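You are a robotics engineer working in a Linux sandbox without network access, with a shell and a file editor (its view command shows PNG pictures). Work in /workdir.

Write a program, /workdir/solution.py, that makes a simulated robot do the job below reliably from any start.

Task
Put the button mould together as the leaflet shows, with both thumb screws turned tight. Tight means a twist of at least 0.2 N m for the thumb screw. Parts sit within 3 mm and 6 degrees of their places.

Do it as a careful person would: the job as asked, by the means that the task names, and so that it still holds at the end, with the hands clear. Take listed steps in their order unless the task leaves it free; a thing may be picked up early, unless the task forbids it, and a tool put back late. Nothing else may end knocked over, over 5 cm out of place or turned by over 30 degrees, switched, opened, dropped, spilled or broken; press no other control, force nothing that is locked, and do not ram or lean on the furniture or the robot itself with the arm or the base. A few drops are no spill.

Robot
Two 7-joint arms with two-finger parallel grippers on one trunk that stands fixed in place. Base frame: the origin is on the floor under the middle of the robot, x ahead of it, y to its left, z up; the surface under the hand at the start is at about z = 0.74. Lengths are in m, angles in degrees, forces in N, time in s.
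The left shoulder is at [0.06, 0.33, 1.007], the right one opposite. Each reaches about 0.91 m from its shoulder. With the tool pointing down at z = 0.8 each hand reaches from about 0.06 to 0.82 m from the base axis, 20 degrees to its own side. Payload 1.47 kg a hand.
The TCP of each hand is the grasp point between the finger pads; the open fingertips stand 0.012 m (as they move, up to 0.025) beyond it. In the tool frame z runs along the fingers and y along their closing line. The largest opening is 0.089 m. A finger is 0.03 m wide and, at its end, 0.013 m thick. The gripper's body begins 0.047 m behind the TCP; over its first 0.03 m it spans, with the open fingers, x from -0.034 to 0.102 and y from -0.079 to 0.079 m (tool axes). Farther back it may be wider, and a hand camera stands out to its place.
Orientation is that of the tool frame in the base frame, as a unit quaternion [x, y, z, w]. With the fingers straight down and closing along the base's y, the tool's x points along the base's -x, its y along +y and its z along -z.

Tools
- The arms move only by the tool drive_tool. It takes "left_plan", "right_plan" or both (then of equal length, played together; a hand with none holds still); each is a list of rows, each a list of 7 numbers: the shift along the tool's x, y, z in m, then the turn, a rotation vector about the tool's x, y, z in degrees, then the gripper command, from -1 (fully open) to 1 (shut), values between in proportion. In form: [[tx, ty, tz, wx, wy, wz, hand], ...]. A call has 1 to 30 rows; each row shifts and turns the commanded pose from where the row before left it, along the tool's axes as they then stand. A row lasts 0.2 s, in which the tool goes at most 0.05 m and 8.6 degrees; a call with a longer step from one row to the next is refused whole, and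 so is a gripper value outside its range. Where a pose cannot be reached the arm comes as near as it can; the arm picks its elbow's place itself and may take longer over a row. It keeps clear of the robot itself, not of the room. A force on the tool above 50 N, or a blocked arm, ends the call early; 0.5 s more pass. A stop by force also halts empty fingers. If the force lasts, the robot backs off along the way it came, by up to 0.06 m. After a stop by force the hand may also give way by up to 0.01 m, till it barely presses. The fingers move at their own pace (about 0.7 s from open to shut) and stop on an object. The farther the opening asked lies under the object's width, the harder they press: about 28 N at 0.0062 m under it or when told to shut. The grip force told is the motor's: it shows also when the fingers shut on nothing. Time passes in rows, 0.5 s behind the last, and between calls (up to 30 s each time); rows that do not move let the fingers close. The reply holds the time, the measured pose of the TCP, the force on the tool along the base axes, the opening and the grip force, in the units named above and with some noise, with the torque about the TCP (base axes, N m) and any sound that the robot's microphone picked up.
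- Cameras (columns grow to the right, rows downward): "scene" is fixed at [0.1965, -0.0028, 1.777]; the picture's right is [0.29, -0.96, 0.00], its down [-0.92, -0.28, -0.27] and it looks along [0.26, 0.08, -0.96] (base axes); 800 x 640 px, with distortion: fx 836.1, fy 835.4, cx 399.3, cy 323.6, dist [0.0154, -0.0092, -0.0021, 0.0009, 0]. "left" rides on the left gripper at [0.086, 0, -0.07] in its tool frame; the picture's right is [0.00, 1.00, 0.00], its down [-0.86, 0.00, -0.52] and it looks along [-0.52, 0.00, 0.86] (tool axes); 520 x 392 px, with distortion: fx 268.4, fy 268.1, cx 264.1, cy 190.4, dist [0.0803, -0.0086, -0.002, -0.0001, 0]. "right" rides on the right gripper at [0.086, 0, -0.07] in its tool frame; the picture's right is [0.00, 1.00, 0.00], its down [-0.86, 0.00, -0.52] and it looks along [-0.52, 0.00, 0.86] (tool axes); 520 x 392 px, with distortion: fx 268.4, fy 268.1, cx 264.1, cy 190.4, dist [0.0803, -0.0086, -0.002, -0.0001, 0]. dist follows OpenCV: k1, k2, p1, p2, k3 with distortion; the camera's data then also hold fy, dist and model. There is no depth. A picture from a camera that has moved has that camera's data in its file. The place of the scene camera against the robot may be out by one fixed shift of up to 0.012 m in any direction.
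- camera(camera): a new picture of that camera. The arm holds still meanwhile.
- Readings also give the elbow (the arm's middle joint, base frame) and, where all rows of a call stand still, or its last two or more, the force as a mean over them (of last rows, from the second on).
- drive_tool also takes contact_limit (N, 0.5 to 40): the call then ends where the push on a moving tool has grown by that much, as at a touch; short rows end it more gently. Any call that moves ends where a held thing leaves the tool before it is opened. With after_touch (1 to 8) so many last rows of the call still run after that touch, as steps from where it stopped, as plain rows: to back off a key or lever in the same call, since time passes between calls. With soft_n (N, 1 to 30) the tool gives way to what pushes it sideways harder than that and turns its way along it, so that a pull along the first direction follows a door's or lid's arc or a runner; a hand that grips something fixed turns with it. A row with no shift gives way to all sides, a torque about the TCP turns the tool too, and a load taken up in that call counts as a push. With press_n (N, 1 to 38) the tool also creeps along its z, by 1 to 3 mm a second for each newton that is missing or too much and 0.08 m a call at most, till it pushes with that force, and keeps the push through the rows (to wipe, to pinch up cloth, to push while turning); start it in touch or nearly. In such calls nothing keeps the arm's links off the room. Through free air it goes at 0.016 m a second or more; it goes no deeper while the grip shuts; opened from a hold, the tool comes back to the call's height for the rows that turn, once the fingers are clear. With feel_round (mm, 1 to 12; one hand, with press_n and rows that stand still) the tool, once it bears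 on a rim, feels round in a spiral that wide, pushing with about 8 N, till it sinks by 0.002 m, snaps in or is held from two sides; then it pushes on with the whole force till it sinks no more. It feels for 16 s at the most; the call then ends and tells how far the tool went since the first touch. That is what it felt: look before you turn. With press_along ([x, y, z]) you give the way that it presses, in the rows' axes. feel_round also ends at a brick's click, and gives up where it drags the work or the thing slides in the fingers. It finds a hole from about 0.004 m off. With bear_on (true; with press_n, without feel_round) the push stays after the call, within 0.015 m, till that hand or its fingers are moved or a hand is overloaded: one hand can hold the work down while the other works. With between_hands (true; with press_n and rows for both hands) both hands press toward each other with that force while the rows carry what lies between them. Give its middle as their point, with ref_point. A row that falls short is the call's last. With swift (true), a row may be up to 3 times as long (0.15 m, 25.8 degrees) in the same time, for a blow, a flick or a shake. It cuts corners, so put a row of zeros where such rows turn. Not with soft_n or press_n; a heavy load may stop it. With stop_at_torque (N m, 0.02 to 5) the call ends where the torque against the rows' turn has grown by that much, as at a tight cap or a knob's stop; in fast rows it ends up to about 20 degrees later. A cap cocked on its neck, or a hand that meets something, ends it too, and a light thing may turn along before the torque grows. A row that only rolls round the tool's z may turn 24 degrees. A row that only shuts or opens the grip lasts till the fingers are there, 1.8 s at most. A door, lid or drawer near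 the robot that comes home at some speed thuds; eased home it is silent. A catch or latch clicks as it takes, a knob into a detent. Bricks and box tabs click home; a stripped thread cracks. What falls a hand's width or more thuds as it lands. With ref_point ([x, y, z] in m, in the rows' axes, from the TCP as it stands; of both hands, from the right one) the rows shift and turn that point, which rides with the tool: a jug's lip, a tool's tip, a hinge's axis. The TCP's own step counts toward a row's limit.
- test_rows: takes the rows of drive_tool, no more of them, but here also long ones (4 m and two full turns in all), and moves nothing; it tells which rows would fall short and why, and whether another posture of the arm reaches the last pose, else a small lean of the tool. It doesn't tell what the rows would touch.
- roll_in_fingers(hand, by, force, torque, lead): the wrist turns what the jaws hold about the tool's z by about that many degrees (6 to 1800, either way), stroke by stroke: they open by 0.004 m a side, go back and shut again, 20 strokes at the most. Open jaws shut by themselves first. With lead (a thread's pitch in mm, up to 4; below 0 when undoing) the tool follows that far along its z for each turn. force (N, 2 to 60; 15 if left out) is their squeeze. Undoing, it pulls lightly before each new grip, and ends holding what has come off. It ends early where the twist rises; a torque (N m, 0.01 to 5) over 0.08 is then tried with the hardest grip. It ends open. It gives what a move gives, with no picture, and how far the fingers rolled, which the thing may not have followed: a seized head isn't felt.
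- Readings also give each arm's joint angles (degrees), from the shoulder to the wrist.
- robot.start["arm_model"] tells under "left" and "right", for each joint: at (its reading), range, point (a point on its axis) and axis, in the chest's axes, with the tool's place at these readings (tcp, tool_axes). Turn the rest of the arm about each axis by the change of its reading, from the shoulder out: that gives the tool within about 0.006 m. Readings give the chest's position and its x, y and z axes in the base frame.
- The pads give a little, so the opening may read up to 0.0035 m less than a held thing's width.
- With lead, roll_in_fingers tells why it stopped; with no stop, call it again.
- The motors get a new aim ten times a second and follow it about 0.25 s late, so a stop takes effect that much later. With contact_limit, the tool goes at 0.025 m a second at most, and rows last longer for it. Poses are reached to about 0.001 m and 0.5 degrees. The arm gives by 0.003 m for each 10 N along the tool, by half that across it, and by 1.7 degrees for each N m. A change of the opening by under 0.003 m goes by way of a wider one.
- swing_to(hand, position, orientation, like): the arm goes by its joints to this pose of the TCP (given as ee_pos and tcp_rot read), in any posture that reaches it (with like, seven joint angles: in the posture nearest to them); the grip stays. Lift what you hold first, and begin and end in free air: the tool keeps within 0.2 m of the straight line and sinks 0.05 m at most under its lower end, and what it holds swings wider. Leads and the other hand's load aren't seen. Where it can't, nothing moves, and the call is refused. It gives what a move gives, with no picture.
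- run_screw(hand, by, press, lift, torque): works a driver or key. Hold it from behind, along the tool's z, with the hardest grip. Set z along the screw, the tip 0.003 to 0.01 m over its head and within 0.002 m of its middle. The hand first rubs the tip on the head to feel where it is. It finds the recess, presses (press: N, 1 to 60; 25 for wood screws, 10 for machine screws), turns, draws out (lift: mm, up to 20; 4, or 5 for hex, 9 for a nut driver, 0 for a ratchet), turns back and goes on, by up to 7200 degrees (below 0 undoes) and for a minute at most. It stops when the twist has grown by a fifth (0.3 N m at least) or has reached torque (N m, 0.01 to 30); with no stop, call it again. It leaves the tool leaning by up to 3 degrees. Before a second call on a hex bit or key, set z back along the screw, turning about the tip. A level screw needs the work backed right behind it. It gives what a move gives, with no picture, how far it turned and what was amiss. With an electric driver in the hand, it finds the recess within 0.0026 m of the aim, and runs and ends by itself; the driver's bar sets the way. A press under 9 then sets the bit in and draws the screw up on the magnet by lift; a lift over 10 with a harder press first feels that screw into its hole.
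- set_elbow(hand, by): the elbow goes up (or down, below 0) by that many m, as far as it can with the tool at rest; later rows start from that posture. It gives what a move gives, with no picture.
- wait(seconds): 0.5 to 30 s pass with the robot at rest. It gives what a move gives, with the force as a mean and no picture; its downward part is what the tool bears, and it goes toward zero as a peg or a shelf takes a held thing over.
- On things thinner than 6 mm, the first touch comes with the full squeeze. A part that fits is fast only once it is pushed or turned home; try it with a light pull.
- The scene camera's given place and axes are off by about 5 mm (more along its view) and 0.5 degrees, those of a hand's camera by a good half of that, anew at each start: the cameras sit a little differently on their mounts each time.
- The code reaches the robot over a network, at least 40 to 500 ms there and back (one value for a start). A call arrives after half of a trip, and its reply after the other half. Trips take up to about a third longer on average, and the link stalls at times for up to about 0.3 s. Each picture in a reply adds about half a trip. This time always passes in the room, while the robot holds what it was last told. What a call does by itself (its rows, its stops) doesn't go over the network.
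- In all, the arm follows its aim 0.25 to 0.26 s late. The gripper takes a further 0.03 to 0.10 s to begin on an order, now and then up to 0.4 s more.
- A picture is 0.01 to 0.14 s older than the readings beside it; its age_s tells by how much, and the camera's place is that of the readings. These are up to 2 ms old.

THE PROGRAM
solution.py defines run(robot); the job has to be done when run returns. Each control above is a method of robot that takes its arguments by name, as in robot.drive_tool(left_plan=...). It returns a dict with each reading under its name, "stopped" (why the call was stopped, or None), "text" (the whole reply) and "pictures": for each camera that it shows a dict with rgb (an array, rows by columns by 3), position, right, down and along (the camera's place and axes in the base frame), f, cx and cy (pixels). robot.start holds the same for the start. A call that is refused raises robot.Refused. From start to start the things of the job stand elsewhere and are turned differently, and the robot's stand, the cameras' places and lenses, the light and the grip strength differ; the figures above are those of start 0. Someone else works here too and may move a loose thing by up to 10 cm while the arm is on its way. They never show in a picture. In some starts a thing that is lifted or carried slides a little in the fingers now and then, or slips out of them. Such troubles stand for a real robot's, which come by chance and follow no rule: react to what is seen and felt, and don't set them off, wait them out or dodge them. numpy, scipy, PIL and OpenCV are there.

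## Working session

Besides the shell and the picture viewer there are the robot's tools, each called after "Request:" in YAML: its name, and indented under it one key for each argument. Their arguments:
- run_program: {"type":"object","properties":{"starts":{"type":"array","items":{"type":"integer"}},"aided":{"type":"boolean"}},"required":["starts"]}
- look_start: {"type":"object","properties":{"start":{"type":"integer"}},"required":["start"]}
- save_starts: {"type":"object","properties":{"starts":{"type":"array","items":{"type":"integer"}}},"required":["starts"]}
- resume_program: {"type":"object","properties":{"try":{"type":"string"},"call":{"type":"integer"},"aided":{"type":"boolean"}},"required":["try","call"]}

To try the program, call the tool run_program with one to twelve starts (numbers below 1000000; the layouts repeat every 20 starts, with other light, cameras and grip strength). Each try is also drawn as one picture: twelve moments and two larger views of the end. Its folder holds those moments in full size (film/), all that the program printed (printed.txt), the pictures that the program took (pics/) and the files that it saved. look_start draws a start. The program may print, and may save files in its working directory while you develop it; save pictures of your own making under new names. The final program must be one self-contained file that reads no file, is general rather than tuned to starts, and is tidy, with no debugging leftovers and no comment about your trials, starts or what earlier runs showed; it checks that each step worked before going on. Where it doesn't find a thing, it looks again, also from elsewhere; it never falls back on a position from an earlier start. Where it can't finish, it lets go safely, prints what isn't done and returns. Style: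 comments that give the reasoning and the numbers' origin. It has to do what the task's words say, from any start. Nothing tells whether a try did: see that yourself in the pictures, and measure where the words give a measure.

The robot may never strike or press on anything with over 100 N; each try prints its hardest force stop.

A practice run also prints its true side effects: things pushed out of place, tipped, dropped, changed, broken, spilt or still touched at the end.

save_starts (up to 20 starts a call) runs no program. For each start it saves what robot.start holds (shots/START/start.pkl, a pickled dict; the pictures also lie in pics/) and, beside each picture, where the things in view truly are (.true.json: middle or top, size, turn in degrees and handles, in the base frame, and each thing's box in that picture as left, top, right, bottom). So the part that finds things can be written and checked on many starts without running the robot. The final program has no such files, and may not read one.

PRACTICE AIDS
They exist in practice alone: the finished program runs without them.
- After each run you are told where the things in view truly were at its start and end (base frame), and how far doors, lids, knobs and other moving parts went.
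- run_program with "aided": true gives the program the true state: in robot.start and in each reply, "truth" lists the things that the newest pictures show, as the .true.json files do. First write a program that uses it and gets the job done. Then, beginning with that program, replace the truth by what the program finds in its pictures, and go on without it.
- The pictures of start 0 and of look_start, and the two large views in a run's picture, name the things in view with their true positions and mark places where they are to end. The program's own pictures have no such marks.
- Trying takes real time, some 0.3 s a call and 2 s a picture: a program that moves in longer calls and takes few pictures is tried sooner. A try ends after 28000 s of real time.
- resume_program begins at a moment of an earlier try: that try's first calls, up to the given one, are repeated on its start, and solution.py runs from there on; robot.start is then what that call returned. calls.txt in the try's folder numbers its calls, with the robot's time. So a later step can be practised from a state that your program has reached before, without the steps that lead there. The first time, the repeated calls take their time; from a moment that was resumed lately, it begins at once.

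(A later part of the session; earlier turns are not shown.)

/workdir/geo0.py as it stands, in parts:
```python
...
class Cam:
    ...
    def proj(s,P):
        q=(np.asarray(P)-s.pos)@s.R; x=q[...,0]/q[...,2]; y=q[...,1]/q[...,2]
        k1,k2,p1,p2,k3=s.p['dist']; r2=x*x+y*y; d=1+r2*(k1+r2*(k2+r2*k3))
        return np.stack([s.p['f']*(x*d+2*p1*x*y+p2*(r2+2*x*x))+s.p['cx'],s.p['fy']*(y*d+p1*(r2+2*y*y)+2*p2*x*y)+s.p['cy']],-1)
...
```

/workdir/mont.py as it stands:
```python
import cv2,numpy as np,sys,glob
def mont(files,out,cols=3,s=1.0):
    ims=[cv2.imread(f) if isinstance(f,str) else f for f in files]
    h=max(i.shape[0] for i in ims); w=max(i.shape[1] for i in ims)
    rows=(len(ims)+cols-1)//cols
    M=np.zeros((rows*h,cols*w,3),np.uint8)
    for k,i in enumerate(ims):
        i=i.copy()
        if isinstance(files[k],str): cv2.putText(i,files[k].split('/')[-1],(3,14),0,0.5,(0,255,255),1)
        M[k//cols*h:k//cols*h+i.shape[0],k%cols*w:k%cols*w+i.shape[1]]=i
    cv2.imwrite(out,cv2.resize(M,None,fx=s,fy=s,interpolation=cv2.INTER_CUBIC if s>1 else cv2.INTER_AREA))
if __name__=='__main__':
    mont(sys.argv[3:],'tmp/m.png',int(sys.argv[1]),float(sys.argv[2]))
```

View /workdir/tmp/m.png

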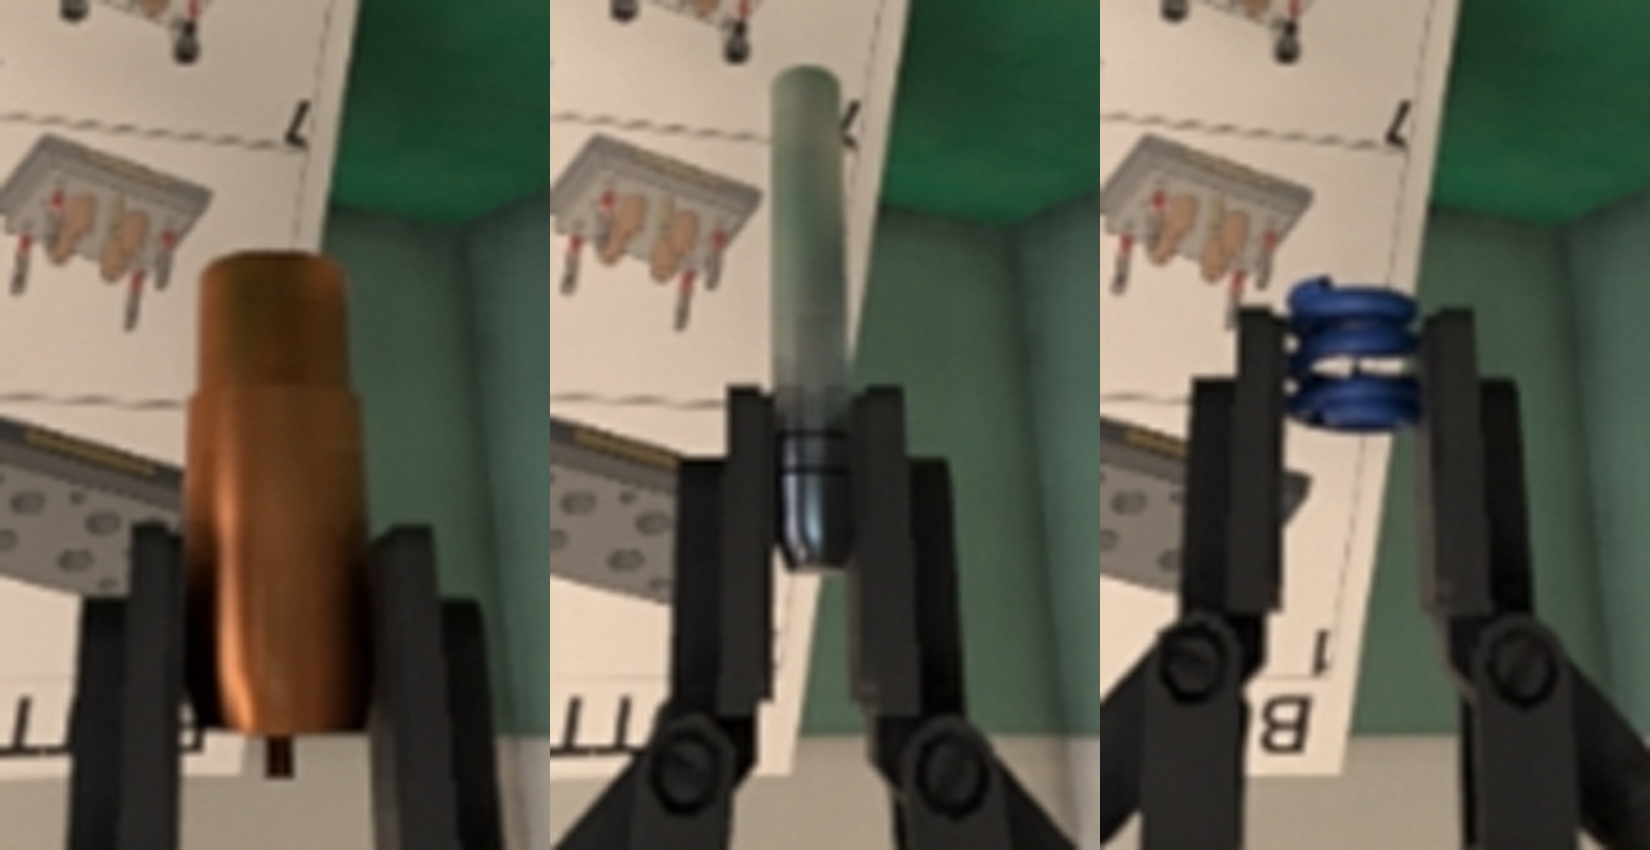

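View /workdir/runs/005_start0/film.png

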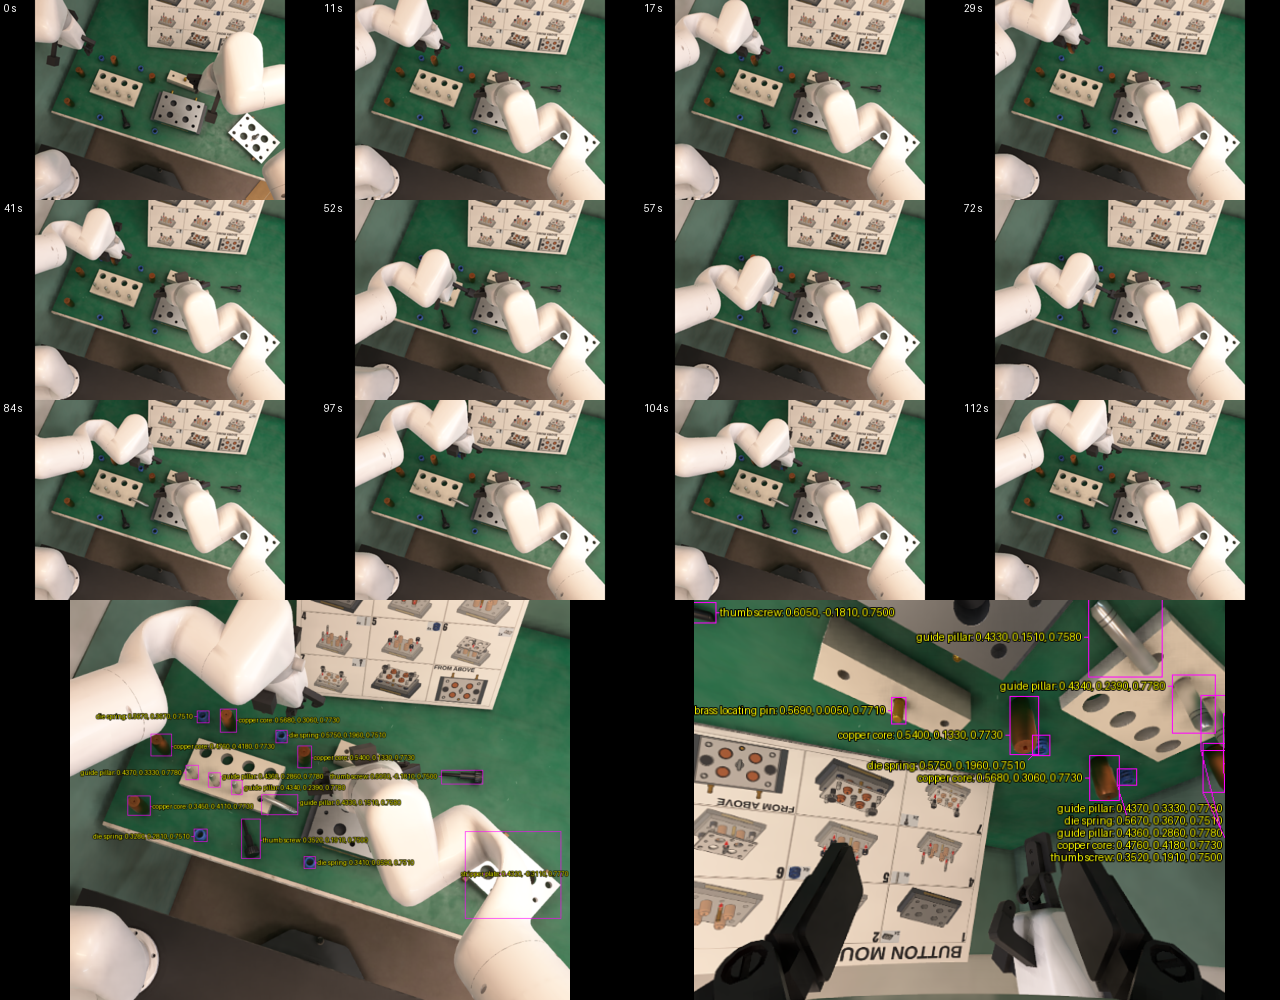

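```bash
cd /workdir; cat > kin0.py <<'E'
import numpy as np,pickle,cv2
from scipy.spatial.transform import Rotation as Rot
from geo0 import Cam
np.set_printoptions(suppress=True,precision=1,linewidth=200)
class Arm:
    def __init__(s,d,h):
        m=d['arm_model'][h]; s.q0=np.radians(m['at']); s.P=np.array(m['point'])+d['chest position']; s.A=np.array(m['axis']); s.A/=np.linalg.norm(s.A,axis=1)[:,None]
        s.t=np.array(m['tcp'])+d['chest position']; s.R=Rot.from_matrix(np.array(m['tool_axes']).T).as_matrix()
    def fk(s,q):
        R=np.eye(3); t=np.zeros(3); P=[];A=[]
        for i in range(7):
            P.append(R@s.P[i]+t); A.append(R@s.A[i])
            Q=Rot.from_rotvec(s.A[i]*(q[i]-s.q0[i])).as_matrix()
            t=t+R@(s.P[i]-Q@s.P[i]); R=R@Q
        return R@s.t+t,R@s.R,np.array(P),np.array(A)
    def step(s,q,p,R,W=np.ones(7)):
        for _ in range(4):
            t,Rt,P,A=s.fk(q); J=np.vstack([np.cross(A,t-P).T,A.T])
            e=np.r_[p-t,Rot.from_matrix(R@Rt.T).as_rotvec()]
            q=q+W*(J.T@np.linalg.solve((J*W)@J.T+1e-6*np.eye(6),e))
        return q
if __name__=='__main__':
    d=pickle.load(open('shots/0/start.pkl','rb'))
    for run in ['004','005']:
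      L=[d]+[r for r in pickle.load(open(f'runs/{run}_start0/log.pkl','rb')) if 'time' in r]
      for h in ['right','left']:
        a=Arm(d,h)
        for r0,r1 in zip(L,L[1:]):
            q0=np.radians(r0[h+'_joint angles']); q1=np.radians(r1[h+'_joint angles'])
            if abs(q1-q0).max()<.15: continue
            p0,R0,_,_=a.fk(q0); p1,R1,P,A=a.fk(q1); rv=Rot.from_matrix(R0.T@R1).as_rotvec(); q=q0
            for k in np.linspace(0,1,21)[1:]: q=a.step(q,p0+(p1-p0)*k,R0@Rot.from_rotvec(rv*k).as_matrix())
            print(h,np.degrees(q0),'->',np.degrees(q1),'pred-err',np.degrees(q-q1),'fk',(p1-r1[h+'_ee_pos'])*1000,'elb',(P[3]-a.fk(q)[2][3])*1000)
E
python3 kin0.py
```

```text
right [  26.3   -3.1    5.2  106.9    0.3   76.3 -148.6] -> [  25.2    0.4    6.   128.6   -0.1   51.3 -118.7] pred-err [ 0.4 -0.  -0.4  0.   0.  -0.  -0. ] fk [0.1 0.6 0.2] elb [ 0. -0. -0.]
right [  26.3    5.8    7.2  129.    -1.1   45.3 -115.8] -> [  30.9   15.9    9.9  121.4   -4.    43.2 -106.4] pred-err [ 0.5 -0.  -0.5  0.   0.2 -0.  -0.1] fk [ 0.1 -0.7 -0.1] elb [ 0.4 -0.5 -0. ]
right [  30.9   18.8    9.8  122.1   -4.9   39.6 -105.8] -> [  29.9   12.3   11.   119.7   -3.1   48.3 -107. ] pred-err [ 0.4 -0.  -0.5  0.   0.1 -0.  -0.1] fk [0.1 0.3 0.2] elb [ 0.3 -0.3 -0. ]
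right [  29.9   12.3   11.   119.7   -3.1   48.3 -107. ] -> [ 36.    9.9   4.1 116.8  -0.6  53.1 -19.7] pred-err [ 1.2 -0.  -1.2  0.   0.3 -0.  -0.2] fk [-0.4  0.  -0.1] elb [ 0.6 -0.7 -0. ]
right [ 36.    9.9   4.1 116.8  -0.6  53.1 -19.7] -> [ 25.2  11.8 -11.1 114.2   3.1  54.   32.2] pred-err [ 0.9  0.  -1.  -0.   0.3  0.  -0.2] fk [-0.2 -0.   0.4] elb [ 0.2 -0.9  0. ]
right [ 25.2  11.8 -11.1 114.2   3.1  54.   32.2] -> [ 32.1 -35.3  -3.8 160.2  -2.8  54.8  50.2] pred-err [-1.3  0.   1.3  0.   0.9 -0.  -0.8] fk [-0.1  0.1  0.3] elb [ 2.  -3.6 -0.1]
right [ 32.1 -35.3  -3.8 160.2  -2.8  54.8  50.2] -> [ 41.8 -51.9 -34.1 163.2 -28.9  66.  -48.8] pred-err [-0.  0.  0.  0.  0. -0. -0.] fk [ 0.1 -0.   0.5] elb [ 0.1 -0.2 -0.1]
right [ 41.8 -51.9 -34.1 163.2 -28.9  66.  -48.8] -> [ 40.3  36.9 -48.6  90.1  29.4  66.4 -95. ] pred-err [ 0.8  0.6 -1.2 -0.1  0.9  0.3 -0.5] fk [-0.3  1.1  0.1] elb [-0.2 -2.8  1.5]
right [ 40.3  36.9 -48.6  90.1  29.4  66.4 -95. ] -> [ 26.9  30.4 -29.8  91.1  16.4  62.7 -87.4] pred-err [ 13.4   6.3 -18.9  -0.9  12.9   3.7  -7.6] fk [-0.2  0.1  0.1] elb [ -1.2 -39.7  15.5]
left [-51.7 -12.5  42.9 120.3   9.1  69.1 167.2] -> [-25.2 -15.4  34.6 132.9  10.   60.1  63.3] pred-err [-2.1 -0.4  1.9 -0.   0.8  0.1 -0.6] fk [-0.   0.1  0.7] elb [0.5 3.4 0.5]
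left [-25.2 -15.4  34.6 132.9  10.   60.1  63.3] -> [ -6.3  18.3  50.6 112.5 -16.8  56.9  52.2] pred-err [ 0.7 -0.3 -0.8  0.   0.4 -0.1 -0.3] fk [-0.3  0.   0. ] elb [ 1.1  1.2 -0.4]
left [ -6.3  18.3  50.6 112.5 -16.8  56.9  52.2] -> [  0.  -40.6  27.7 159.3  20.5  59.2 -69.3] pred-err [ 0.6  0.2 -0.6  0.  -0.4 -0.1  0.4] fk [-0.  -0.3  0.5] elb [-0.8 -2.  -0.7]
left [  0.  -40.6  27.7 159.3  20.5  59.2 -69.3] -> [ -16.2  -29.5    3.6  159.5    2.7   50.1 -104.8] pred-err [-0.6 -0.   0.6 -0.   0.4  0.  -0.3] fk [-0.7 -0.  -0.1] elb [-0.4  1.5  0. ]
left [ -16.2  -29.5    3.6  159.5    2.7   50.1 -104.8] -> [ -1.5 -57.6  14.2 178.   13.7  59.3 -90.9] pred-err [ 0.3  0.  -0.4  0.  -0.3 -0.1  0.3] fk [-0.3 -0.   0. ] elb [-0.1 -1.4 -0.3]
left [ -1.5 -57.6  14.2 178.   13.7  59.3 -90.9] -> [  1.5  38.2  -2.4  77.5   1.7  64.5 -21.3] pred-err [-13.6   1.2  19.5  -0.2 -13.5   0.8   7.4] fk [-0.3  0.1 -0.2] elb [ -0.4 -35.8   3.1]
left [  1.5  38.2  -2.4  77.5   1.7  64.5 -21.3] -> [  4.3  12.6  -1.7 116.1   0.6  51.2 -18. ] pred-err [ 0.2  0.  -0.2 -0.   0.1  0.  -0. ] fk [ 0.  -0.3  0.5] elb [0.  0.2 0. ]
left [  4.3  12.6  -1.7 116.1   0.6  51.2 -18. ] -> [ 14.6  12.7 -12.2 116.4   3.6  51.   90.4] pred-err [ 0.4  0.  -0.4 -0.   0.1  0.  -0.1] fk [-0.6 -0.  -0.2] elb [0.  0.4 0. ]
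right [  26.3   -3.1    5.2  106.9    0.3   76.3 -148.6] -> [  31.8   20.3    8.7   97.2   -3.5   62.7 -128.5] pred-err [ 0.6 -0.  -0.7  0.   0.3 -0.  -0.2] fk [ 0.4 -0.6 -0.2] elb [ 0.6 -0.7 -0. ]
right [  31.8   20.3    8.7   97.2   -3.5   62.7 -128.5] -> [  24.5   16.5   13.9   99.2   -4.1   65.  -170.4] pred-err [ 0.7 -0.  -0.8  0.   0.3 -0.  -0.2] fk [-0.1 -0.1  0.1] elb [ 0.6 -0.7 -0.1]
right [  24.5   16.5   13.9   99.2   -4.1   65.  -170.4] -> [  25.5   -2.2   15.2  131.7  -13.7   21.3 -157.6] pred-err [ 0.1  0.  -0.1 -0.  -0.   0.   0. ] fk [-0.1  0.   0.2] elb [-0.  0. -0.]
left [-51.7 -12.5  42.9 120.2   9.1  69.2 167.2] -> [-32.2 -17.1  34.2 134.   10.6  60.7  85.6] pred-err [-1.5 -0.3  1.4 -0.   0.6  0.1 -0.5] fk [-0.4 -0.   0.2] elb [0.  2.7 0.5]
left [-32.2 -17.1  34.2 134.   10.6  60.7  85.6] -> [-31.4  15.7  36.7 115.4 -11.7  52.8  11.5] pred-err [ 1.3 -0.3 -1.4  0.   0.6 -0.1 -0.4] fk [-0.4  0.7 -0.6] elb [ 0.2  2.1 -0.3]
left [-31.8  12.8  37.3 113.4  -9.2  56.9  10.1] -> [-29.4  19.2  34.2 117.8 -14.6  47.2  13.5] pred-err [-0.6  0.1  0.7 -0.  -0.4  0.1  0.2] fk [0.2 0.1 0.2] elb [-0.1 -1.2  0.2]
left [-21.5  21.9  25.4 120.4 -15.3  40.1  13.6] -> [-23.   10.2  28.4 113.3  -6.4  57.3   7.9] pred-err [-0.8  0.1  0.9 -0.  -0.2  0.   0.2] fk [0.1 0.4 0.7] elb [-0.1 -0.8  0.1]
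left [-23.   10.2  28.4 113.3  -6.4  57.3   7.9] -> [ -0.1  17.6  32.6  93.9 -10.5  71.3  64.1] pred-err [-1.3  0.3  1.6 -0.  -0.6  0.1  0.4] fk [-0.3  0.1 -0.2] elb [-1.1 -1.8  0.4]
left [ -0.1  17.6  32.6  93.9 -10.5  71.3  64.1] -> [-19.9   9.6  25.3 113.   -5.2  57.8   7.3] pred-err [-1.5  0.1  1.6 -0.  -0.4  0.   0.3] fk [-0.  -0.5  0.7] elb [-0.1 -1.3  0.1]
left [-19.9   9.6  25.3 113.   -5.2  57.8   7.3] -> [-22.4  18.3  27.4 118.7 -12.3  45.1  12.1] pred-err [ 3.7 -0.6 -3.9  0.1  1.9 -0.2 -1.3] fk [-0.8  0.1 -0.1] elb [ 0.5  6.1 -0.9]
left [-21.5  22.5  25.2 119.7 -15.2  40.1  13.3] -> [-23.   11.2  28.2 114.7  -6.9  55.    8.4] pred-err [-0.7  0.1  0.8 -0.  -0.2  0.   0.2] fk [-0.   0.1  0.2] elb [-0.1 -0.8  0.1]
left [-23.   11.2  28.2 114.7  -6.9  55.    8.4] -> [-13.5 -11.   33.9 137.1   7.   51.9 -74.9] pred-err [-1.8 -0.2  1.8 -0.   0.5  0.1 -0.4] fk [-0.5  0.6  0.1] elb [0.7 2.  0.2]
left [-13.5 -11.   33.9 137.1   7.   51.9 -74.9] -> [-14.   -4.   34.8 141.    2.6  42.  -71.6] pred-err [-0.4 -0.   0.4 -0.   0.1  0.  -0. ] fk [ 0.3 -0.2  0.7] elb [0.1 0.2 0. ]
left [-13.9   1.6  34.5 143.3  -2.5  35.1 -67.8] -> [-16.7 -11.9  37.2 137.4   8.4  52.  -75.8] pred-err [ 4.1  0.6 -3.9  0.  -1.2 -0.1  1. ] fk [-0.2 -0.5  0.4] elb [-1.7 -4.7 -0.6]
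left [-16.7 -11.9  37.2 137.4   8.4  52.  -75.8] -> [ -4.4  19.9  38.   95.2 -13.6  69.4  66.2] pred-err [-0.7  0.2  0.8 -0.  -0.3  0.1  0.2] fk [-0.4 -0.3  0.3] elb [-0.7 -1.1  0.3]
left [ -4.4  19.9  38.   95.2 -13.6  69.4  66.2] -> [-19.  -12.1  39.3 137.    8.6  52.4 -75.9] pred-err [ 0.4  0.1 -0.4  0.  -0.1 -0.   0.1] fk [ 0.1  0.4 -0. ] elb [-0.2 -0.5 -0.1]
left [-19.  -12.1  39.3 137.    8.6  52.4 -75.9] -> [-19.8  -0.6  41.1 141.6  -0.7  38.6 -68.5] pred-err [-0.8 -0.   0.8  0.   0.  -0.  -0. ] fk [0.2 0.  0.3] elb [0.  0.1 0. ]
left [-20.   -1.8  40.4 142.7   0.6  38.3 -70.5] -> [-17.8 -12.2  38.  137.4   8.5  52.  -76. ] pred-err [-0.5 -0.1  0.4 -0.   0.2  0.  -0.1] fk [-0.2 -0.1  0.5] elb [0.2 0.6 0.1]
left [-17.8 -12.2  38.  137.4   8.5  52.  -76. ] -> [-14.   17.1  32.6 107.7 -11.3  58.2  22.9] pred-err [-2.1  0.4  2.3 -0.  -0.9  0.1  0.6] fk [-0.2  0.1  0.3] elb [-1.1 -3.2  0.6]
left [-14.   17.1  32.6 107.7 -11.3  58.2  22.9] -> [-12.6  26.7  30.1 112.6 -19.3  45.2  27.9] pred-err [ 1.1 -0.3 -1.2  0.   0.8 -0.2 -0.6] fk [-0.  -1.   0.5] elb [ 0.7  2.5 -0.6]
left [-11.   30.8  27.1 114.1 -22.4  39.7  29.7] -> [-15.7  17.3  34.5 108.1 -12.2  57.8  23.5] pred-err [ 0.8 -0.2 -0.9  0.   0.4 -0.1 -0.3] fk [-0.3 -0.   0.3] elb [ 0.4  1.3 -0.2]
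left [-15.7  17.3  34.5 108.1 -12.2  57.8  23.5] -> [ -0.3  19.7  33.   96.2 -12.4  67.5  65.4] pred-err [-0.8  0.2  0.9 -0.  -0.4  0.1  0.3] fk [-0.1 -0.2 -0.1] elb [-0.7 -1.2  0.3]
left [ -0.3  19.7  33.   96.2 -12.4  67.5  65.4] -> [-16.3  18.   35.4 107.2 -12.9  58.2  24.2] pred-err [ 1.7 -0.4 -2.   0.   0.8 -0.1 -0.6] fk [ 0.2 -0.4  0.6] elb [ 0.9  2.8 -0.5]
left [-16.3  18.   35.4 107.2 -12.9  58.2  24.2] -> [-11.8  29.   29.3 113.  -21.4  42.7  29.9] pred-err [-0.8  0.2  0.9 -0.  -0.7  0.2  0.5] fk [ 0.3 -0.2  0.3] elb [-0.6 -2.   0.5]
left [-11.5  31.   27.7 113.8 -22.8  39.9  30.1] -> [-14.7  17.   33.1 108.6 -11.7  57.1  23.3] pred-err [-1.   0.2  1.1 -0.  -0.5  0.1  0.3] fk [-0.2  0.1 -0.2] elb [-0.5 -1.6  0.3]
```

```bash
cd /workdir; cat > kin1.py <<'E'
from kin0 import *
from mont import mont
def spheres(a,q):
    t,R,P,A=a.fk(q); S=[]
    E,W=P[3],P[5]
    for k,r in[(-0.005,.05),(.04,.05),(.085,.05)]: S.append((E+k*A[3],r))
    for f,k in[(.25,.085),(.45,.05),(.6,.01)]: S.append((E+(W-E)*f+k*A[3],.05))
    for k in(-.05,0,.05): S.append((W+k*A[5],.05))
    for z in(-.25,-.2,-.15): S.append((t+R[:,2]*z,.045))
    for z in(-.11,-.08): S.append((t+R[:,2]*z,.04))
    S.append((t+R@[.086,0,-.07],.005)); S.append((t+R@[.1,0,-.078],.025)); S.append((t+R@[-.045,0,-.10],.02))
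    return S
ims=[]
for i,box in[(11,None),(3,None),(19,None),(5,None),(8,None),(13,None)]:
    d=pickle.load(open(f'shots/{i}/start.pkl','rb')); c=Cam(d['pictures']['scene']); im=c.rgb[...,::-1].copy()
    for h in['left','right']:
        a=Arm(d,h)
        for p,r in spheres(a,a.q0):
            z=(p-c.pos)@c.R[:,2]
            if z>.1: cv2.circle(im,tuple(c.proj(p).astype(int).tolist()),int(r/z*c.p['f']),(255,0,0) if h=='left' else (0,0,255),1)
    ims.append(im)
mont(ims,'tmp/m.png',2)
E
python3 kin1.py
```

```text
(no output)
```

View /workdir/tmp/m.png

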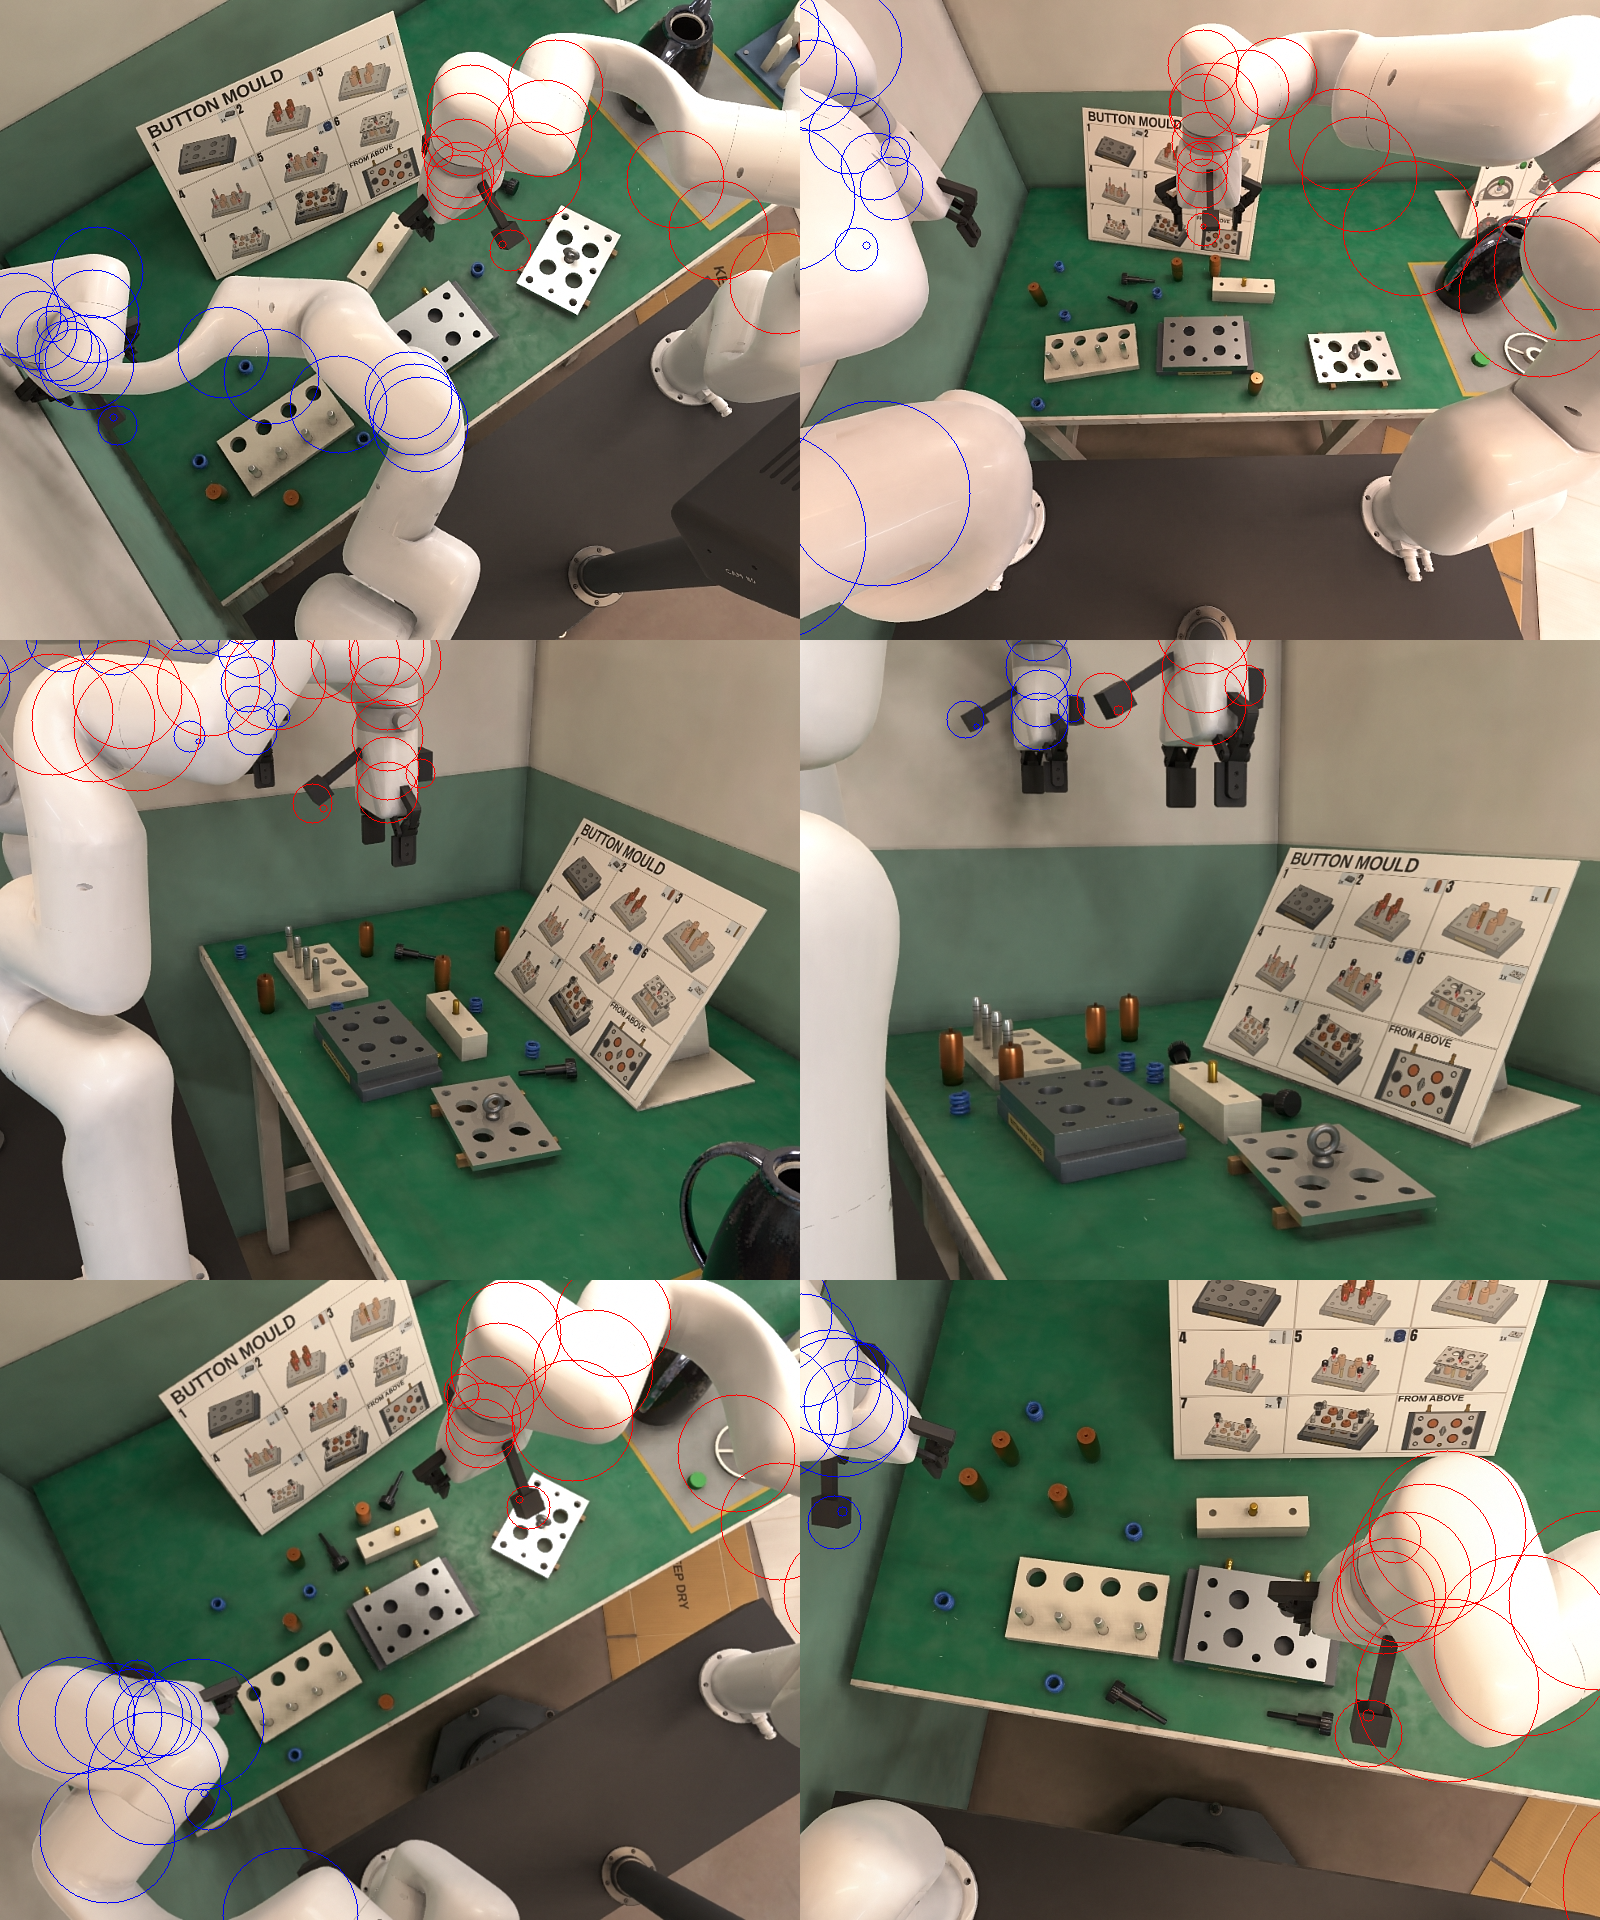

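```bash
cd /workdir; cat > kin1.py <<'E'
from kin0 import *
from mont import mont
def spheres(a,q,s):
    t,R,P,A=a.fk(q); S=[]
    E,W=P[3],P[5]; f=A[4]*np.sign(A[4]@(W-E))
    for k,r in[(-0.0,.05),(.07,.05)]: S.append((E+s*k*A[3],r))
    for b,k,r in[(.30,.045,.052),(.25,.01,.05),(.19,0,.048)]: S.append((W-b*f+s*k*A[3],r))
    for b,k,r in[(.13,.03,.04),(.07,.065,.035),(0,.06,.045),(0,0,.045),(0,-.04,.045)]: S.append((W-b*f+s*k*A[5],r))
    for z in(-.29,-.24,-.19,-.15): S.append((t+R[:,2]*z,.042))
    S.append((t+R@[.096,0,-.084],.021)); S.append((t+R@[-.04,0,-.10],.02))
    return S
ims=[]
for i in[11,8,18,19]:
    d=pickle.load(open(f'shots/{i}/start.pkl','rb')); c=Cam(d['pictures']['scene']); im=c.rgb[...,::-1].copy()
    for h in['left','right']:
        a=Arm(d,h)
        for p,r in spheres(a,a.q0,1 if h=='left' else -1):
            z=(p-c.pos)@c.R[:,2]
            if z>.1: cv2.circle(im,tuple(c.proj(p).astype(int).tolist()),int(r/z*c.p['f']),(255,0,0) if h=='left' else (0,0,255),1)
    ims.append(im)
mont(ims,'tmp/m.png',2)
for i in range(20):
    d=pickle.load(open(f'shots/{i}/start.pkl','rb')); a=Arm(d,'left')
    S=spheres(a,a.q0,1); print(i,np.round([1000*(p[1]+r) for p,r in S]),d['left_ee_pos'][1]+.079, d['right_joint angles'])
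d=pickle.load(open(f'shots/0/start.pkl','rb')); a=Arm(d,'left')
for q in [[-29.5, 19.1, 34.2, 118.1, -14.6, 47.1, 13.4],[-29.5, 21, 34.2, 119, -17, 43, 14],[-21.6, 20.9, 26.3, 119.0, -14.3, 42.5, 13.2],[-31.4, 15.7, 36.7, 115.4, -11.7, 52.8, 11.5],[8.8, -56.4, -0.1, 178.1, 0.1, 58.2, -81.4]]:
    print(np.round([1000*(p[1]+r) for p,r in spheres(a,np.radians(q),1)]))
E
python3 kin1.py
```

```text
0 [338. 406. 387. 361. 361. 395. 437. 456. 398. 359. 411. 411. 411. 411. 390. 389.] 0.44830000000000003 [26.3, -3.1, 5.2, 106.9, 0.3, 76.3, -148.6]
1 [258. 321. 285. 264. 268. 304. 348. 371. 313. 275. 330. 330. 330. 330. 309. 308.] 0.3673 [30.6, 1.3, 3.8, 108.2, -0.1, 70.6, -145.6]
2 [330. 393. 385. 373. 389. 434. 487. 523. 470. 434. 500. 500. 500. 500. 479. 478.] 0.5376 [40.2, 15.1, 4.3, 87.7, -1.1, 77.1, -135.4]
3 [223. 278. 256. 253. 275. 324. 380. 423. 372. 338. 409. 409. 409. 409. 388. 387.] 0.4461 [15.0, 14.1, 22.9, 95.1, -5.7, 71.9, -140.9]
4 [415. 482. 448. 397. 368. 370. 381. 365. 308. 270. 282. 282. 282. 282. 261. 260.] 0.3192 [50.8, -17.8, -12.9, 113.7, -3.9, 83.7, -141.0]
5 [314. 376. 366. 356. 374. 420. 475. 513. 460. 425. 493. 493. 493. 493. 472. 471.] 0.5304 [34.6, 11.3, 7.6, 86.3, -1.5, 82.4, -137.8]
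6 [279. 342. 318. 302. 312. 353. 402. 431. 375. 338. 399. 399. 399. 399. 378. 377.] 0.436 [14.3, 16.5, 24.7, 93.7, -7.2, 71.3, -139.5]
7 [295. 362. 337. 316. 320. 357. 401. 425. 368. 329. 385. 385. 385. 385. 364. 363.] 0.4217 [30.7, 9.8, 10.6, 95.2, -1.9, 75.2, -138.4]
8 [313. 377. 366. 351. 363. 406. 457. 489. 434. 397. 460. 460. 460. 460. 439. 438.] 0.4978 [18.0, 14.5, 19.5, 79.9, -4.8, 86.5, -142.8]
9 [328. 392. 388. 376. 390. 435. 487. 522. 468. 433. 500. 500. 500. 500. 478. 478.] 0.5365 [25.4, 6.5, 13.5, 94.9, -1.5, 78.8, -140.8]
10 [265. 328. 302. 286. 297. 338. 387. 417. 361. 323. 384. 384. 384. 384. 363. 362.] 0.4217 [46.1, -14.8, -7.8, 113.5, -2.0, 81.2, -141.1]
11 [173. 188. 176. 207. 251. 309. 372. 436. 401. 378. 460. 460. 460. 460. 439. 438.] 0.4974 [36.6, -12.4, 1.5, 109.2, 0.3, 83.2, -141.9]
12 [263. 321. 303. 298. 318. 366. 422. 463. 412. 377. 447. 447. 447. 447. 426. 425.] 0.48450000000000004 [27.0, 4.0, 9.7, 103.1, -0.7, 73.0, -143.1]
13 [354. 422. 407. 381. 382. 416. 458. 477. 419. 380. 434. 434. 434. 434. 413. 412.] 0.47050000000000003 [46.3, -14.1, -7.7, 112.7, -1.9, 81.2, -140.8]
14 [264. 321. 301. 295. 314. 361. 416. 456. 404. 370. 439. 439. 439. 439. 418. 417.] 0.4764 [37.4, -7.3, 4.0, 107.0, 0.5, 80.2, -138.8]
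15 [291. 356. 327. 306. 312. 350. 395. 420. 362. 324. 381. 381. 381. 381. 360. 359.] 0.4182 [27.3, -1.6, 5.2, 107.9, 0.2, 73.7, -147.5]
16 [247. 306. 281. 272. 288. 334. 386. 423. 369. 333. 400. 400. 400. 400. 379. 378.] 0.4365 [36.7, -8.8, 3.6, 106.6, 0.6, 82.2, -139.9]
17 [165. 211. 200. 209. 242. 297. 358. 413. 369. 340. 419. 419. 419. 419. 398. 396.] 0.4556 [40.6, 15.6, 4.2, 86.3, -1.1, 78.2, -135.1]
18 [235. 293. 268. 259. 275. 320. 373. 410. 356. 320. 387. 387. 387. 387. 366. 365.] 0.4242 [27.8, 4.4, 9.0, 104.7, -0.7, 71.0, -143.0]
19 [256. 316. 296. 287. 303. 349. 402. 439. 386. 350. 417. 417. 417. 417. 396. 395.] 0.4539 [25.5, 6.6, 13.6, 93.9, -1.6, 79.7, -140.7]
[422. 491. 468. 423. 401. 413. 432. 425. 367. 328. 346. 346. 346. 346. 325. 324.]
[426. 495. 472. 427. 404. 414. 432. 425. 367. 328. 344. 344. 344. 344. 321. 322.]
[413. 482. 458. 414. 393. 405. 424. 419. 360. 321. 339. 339. 340. 340. 319. 319.]
[416. 485. 462. 417. 396. 408. 428. 422. 363. 324. 345. 345. 345. 345. 324. 323.]
[413. 482. 448. 405. 385. 399. 421. 417. 357. 318. 343. 343. 343. 343. 225. 360.]
```

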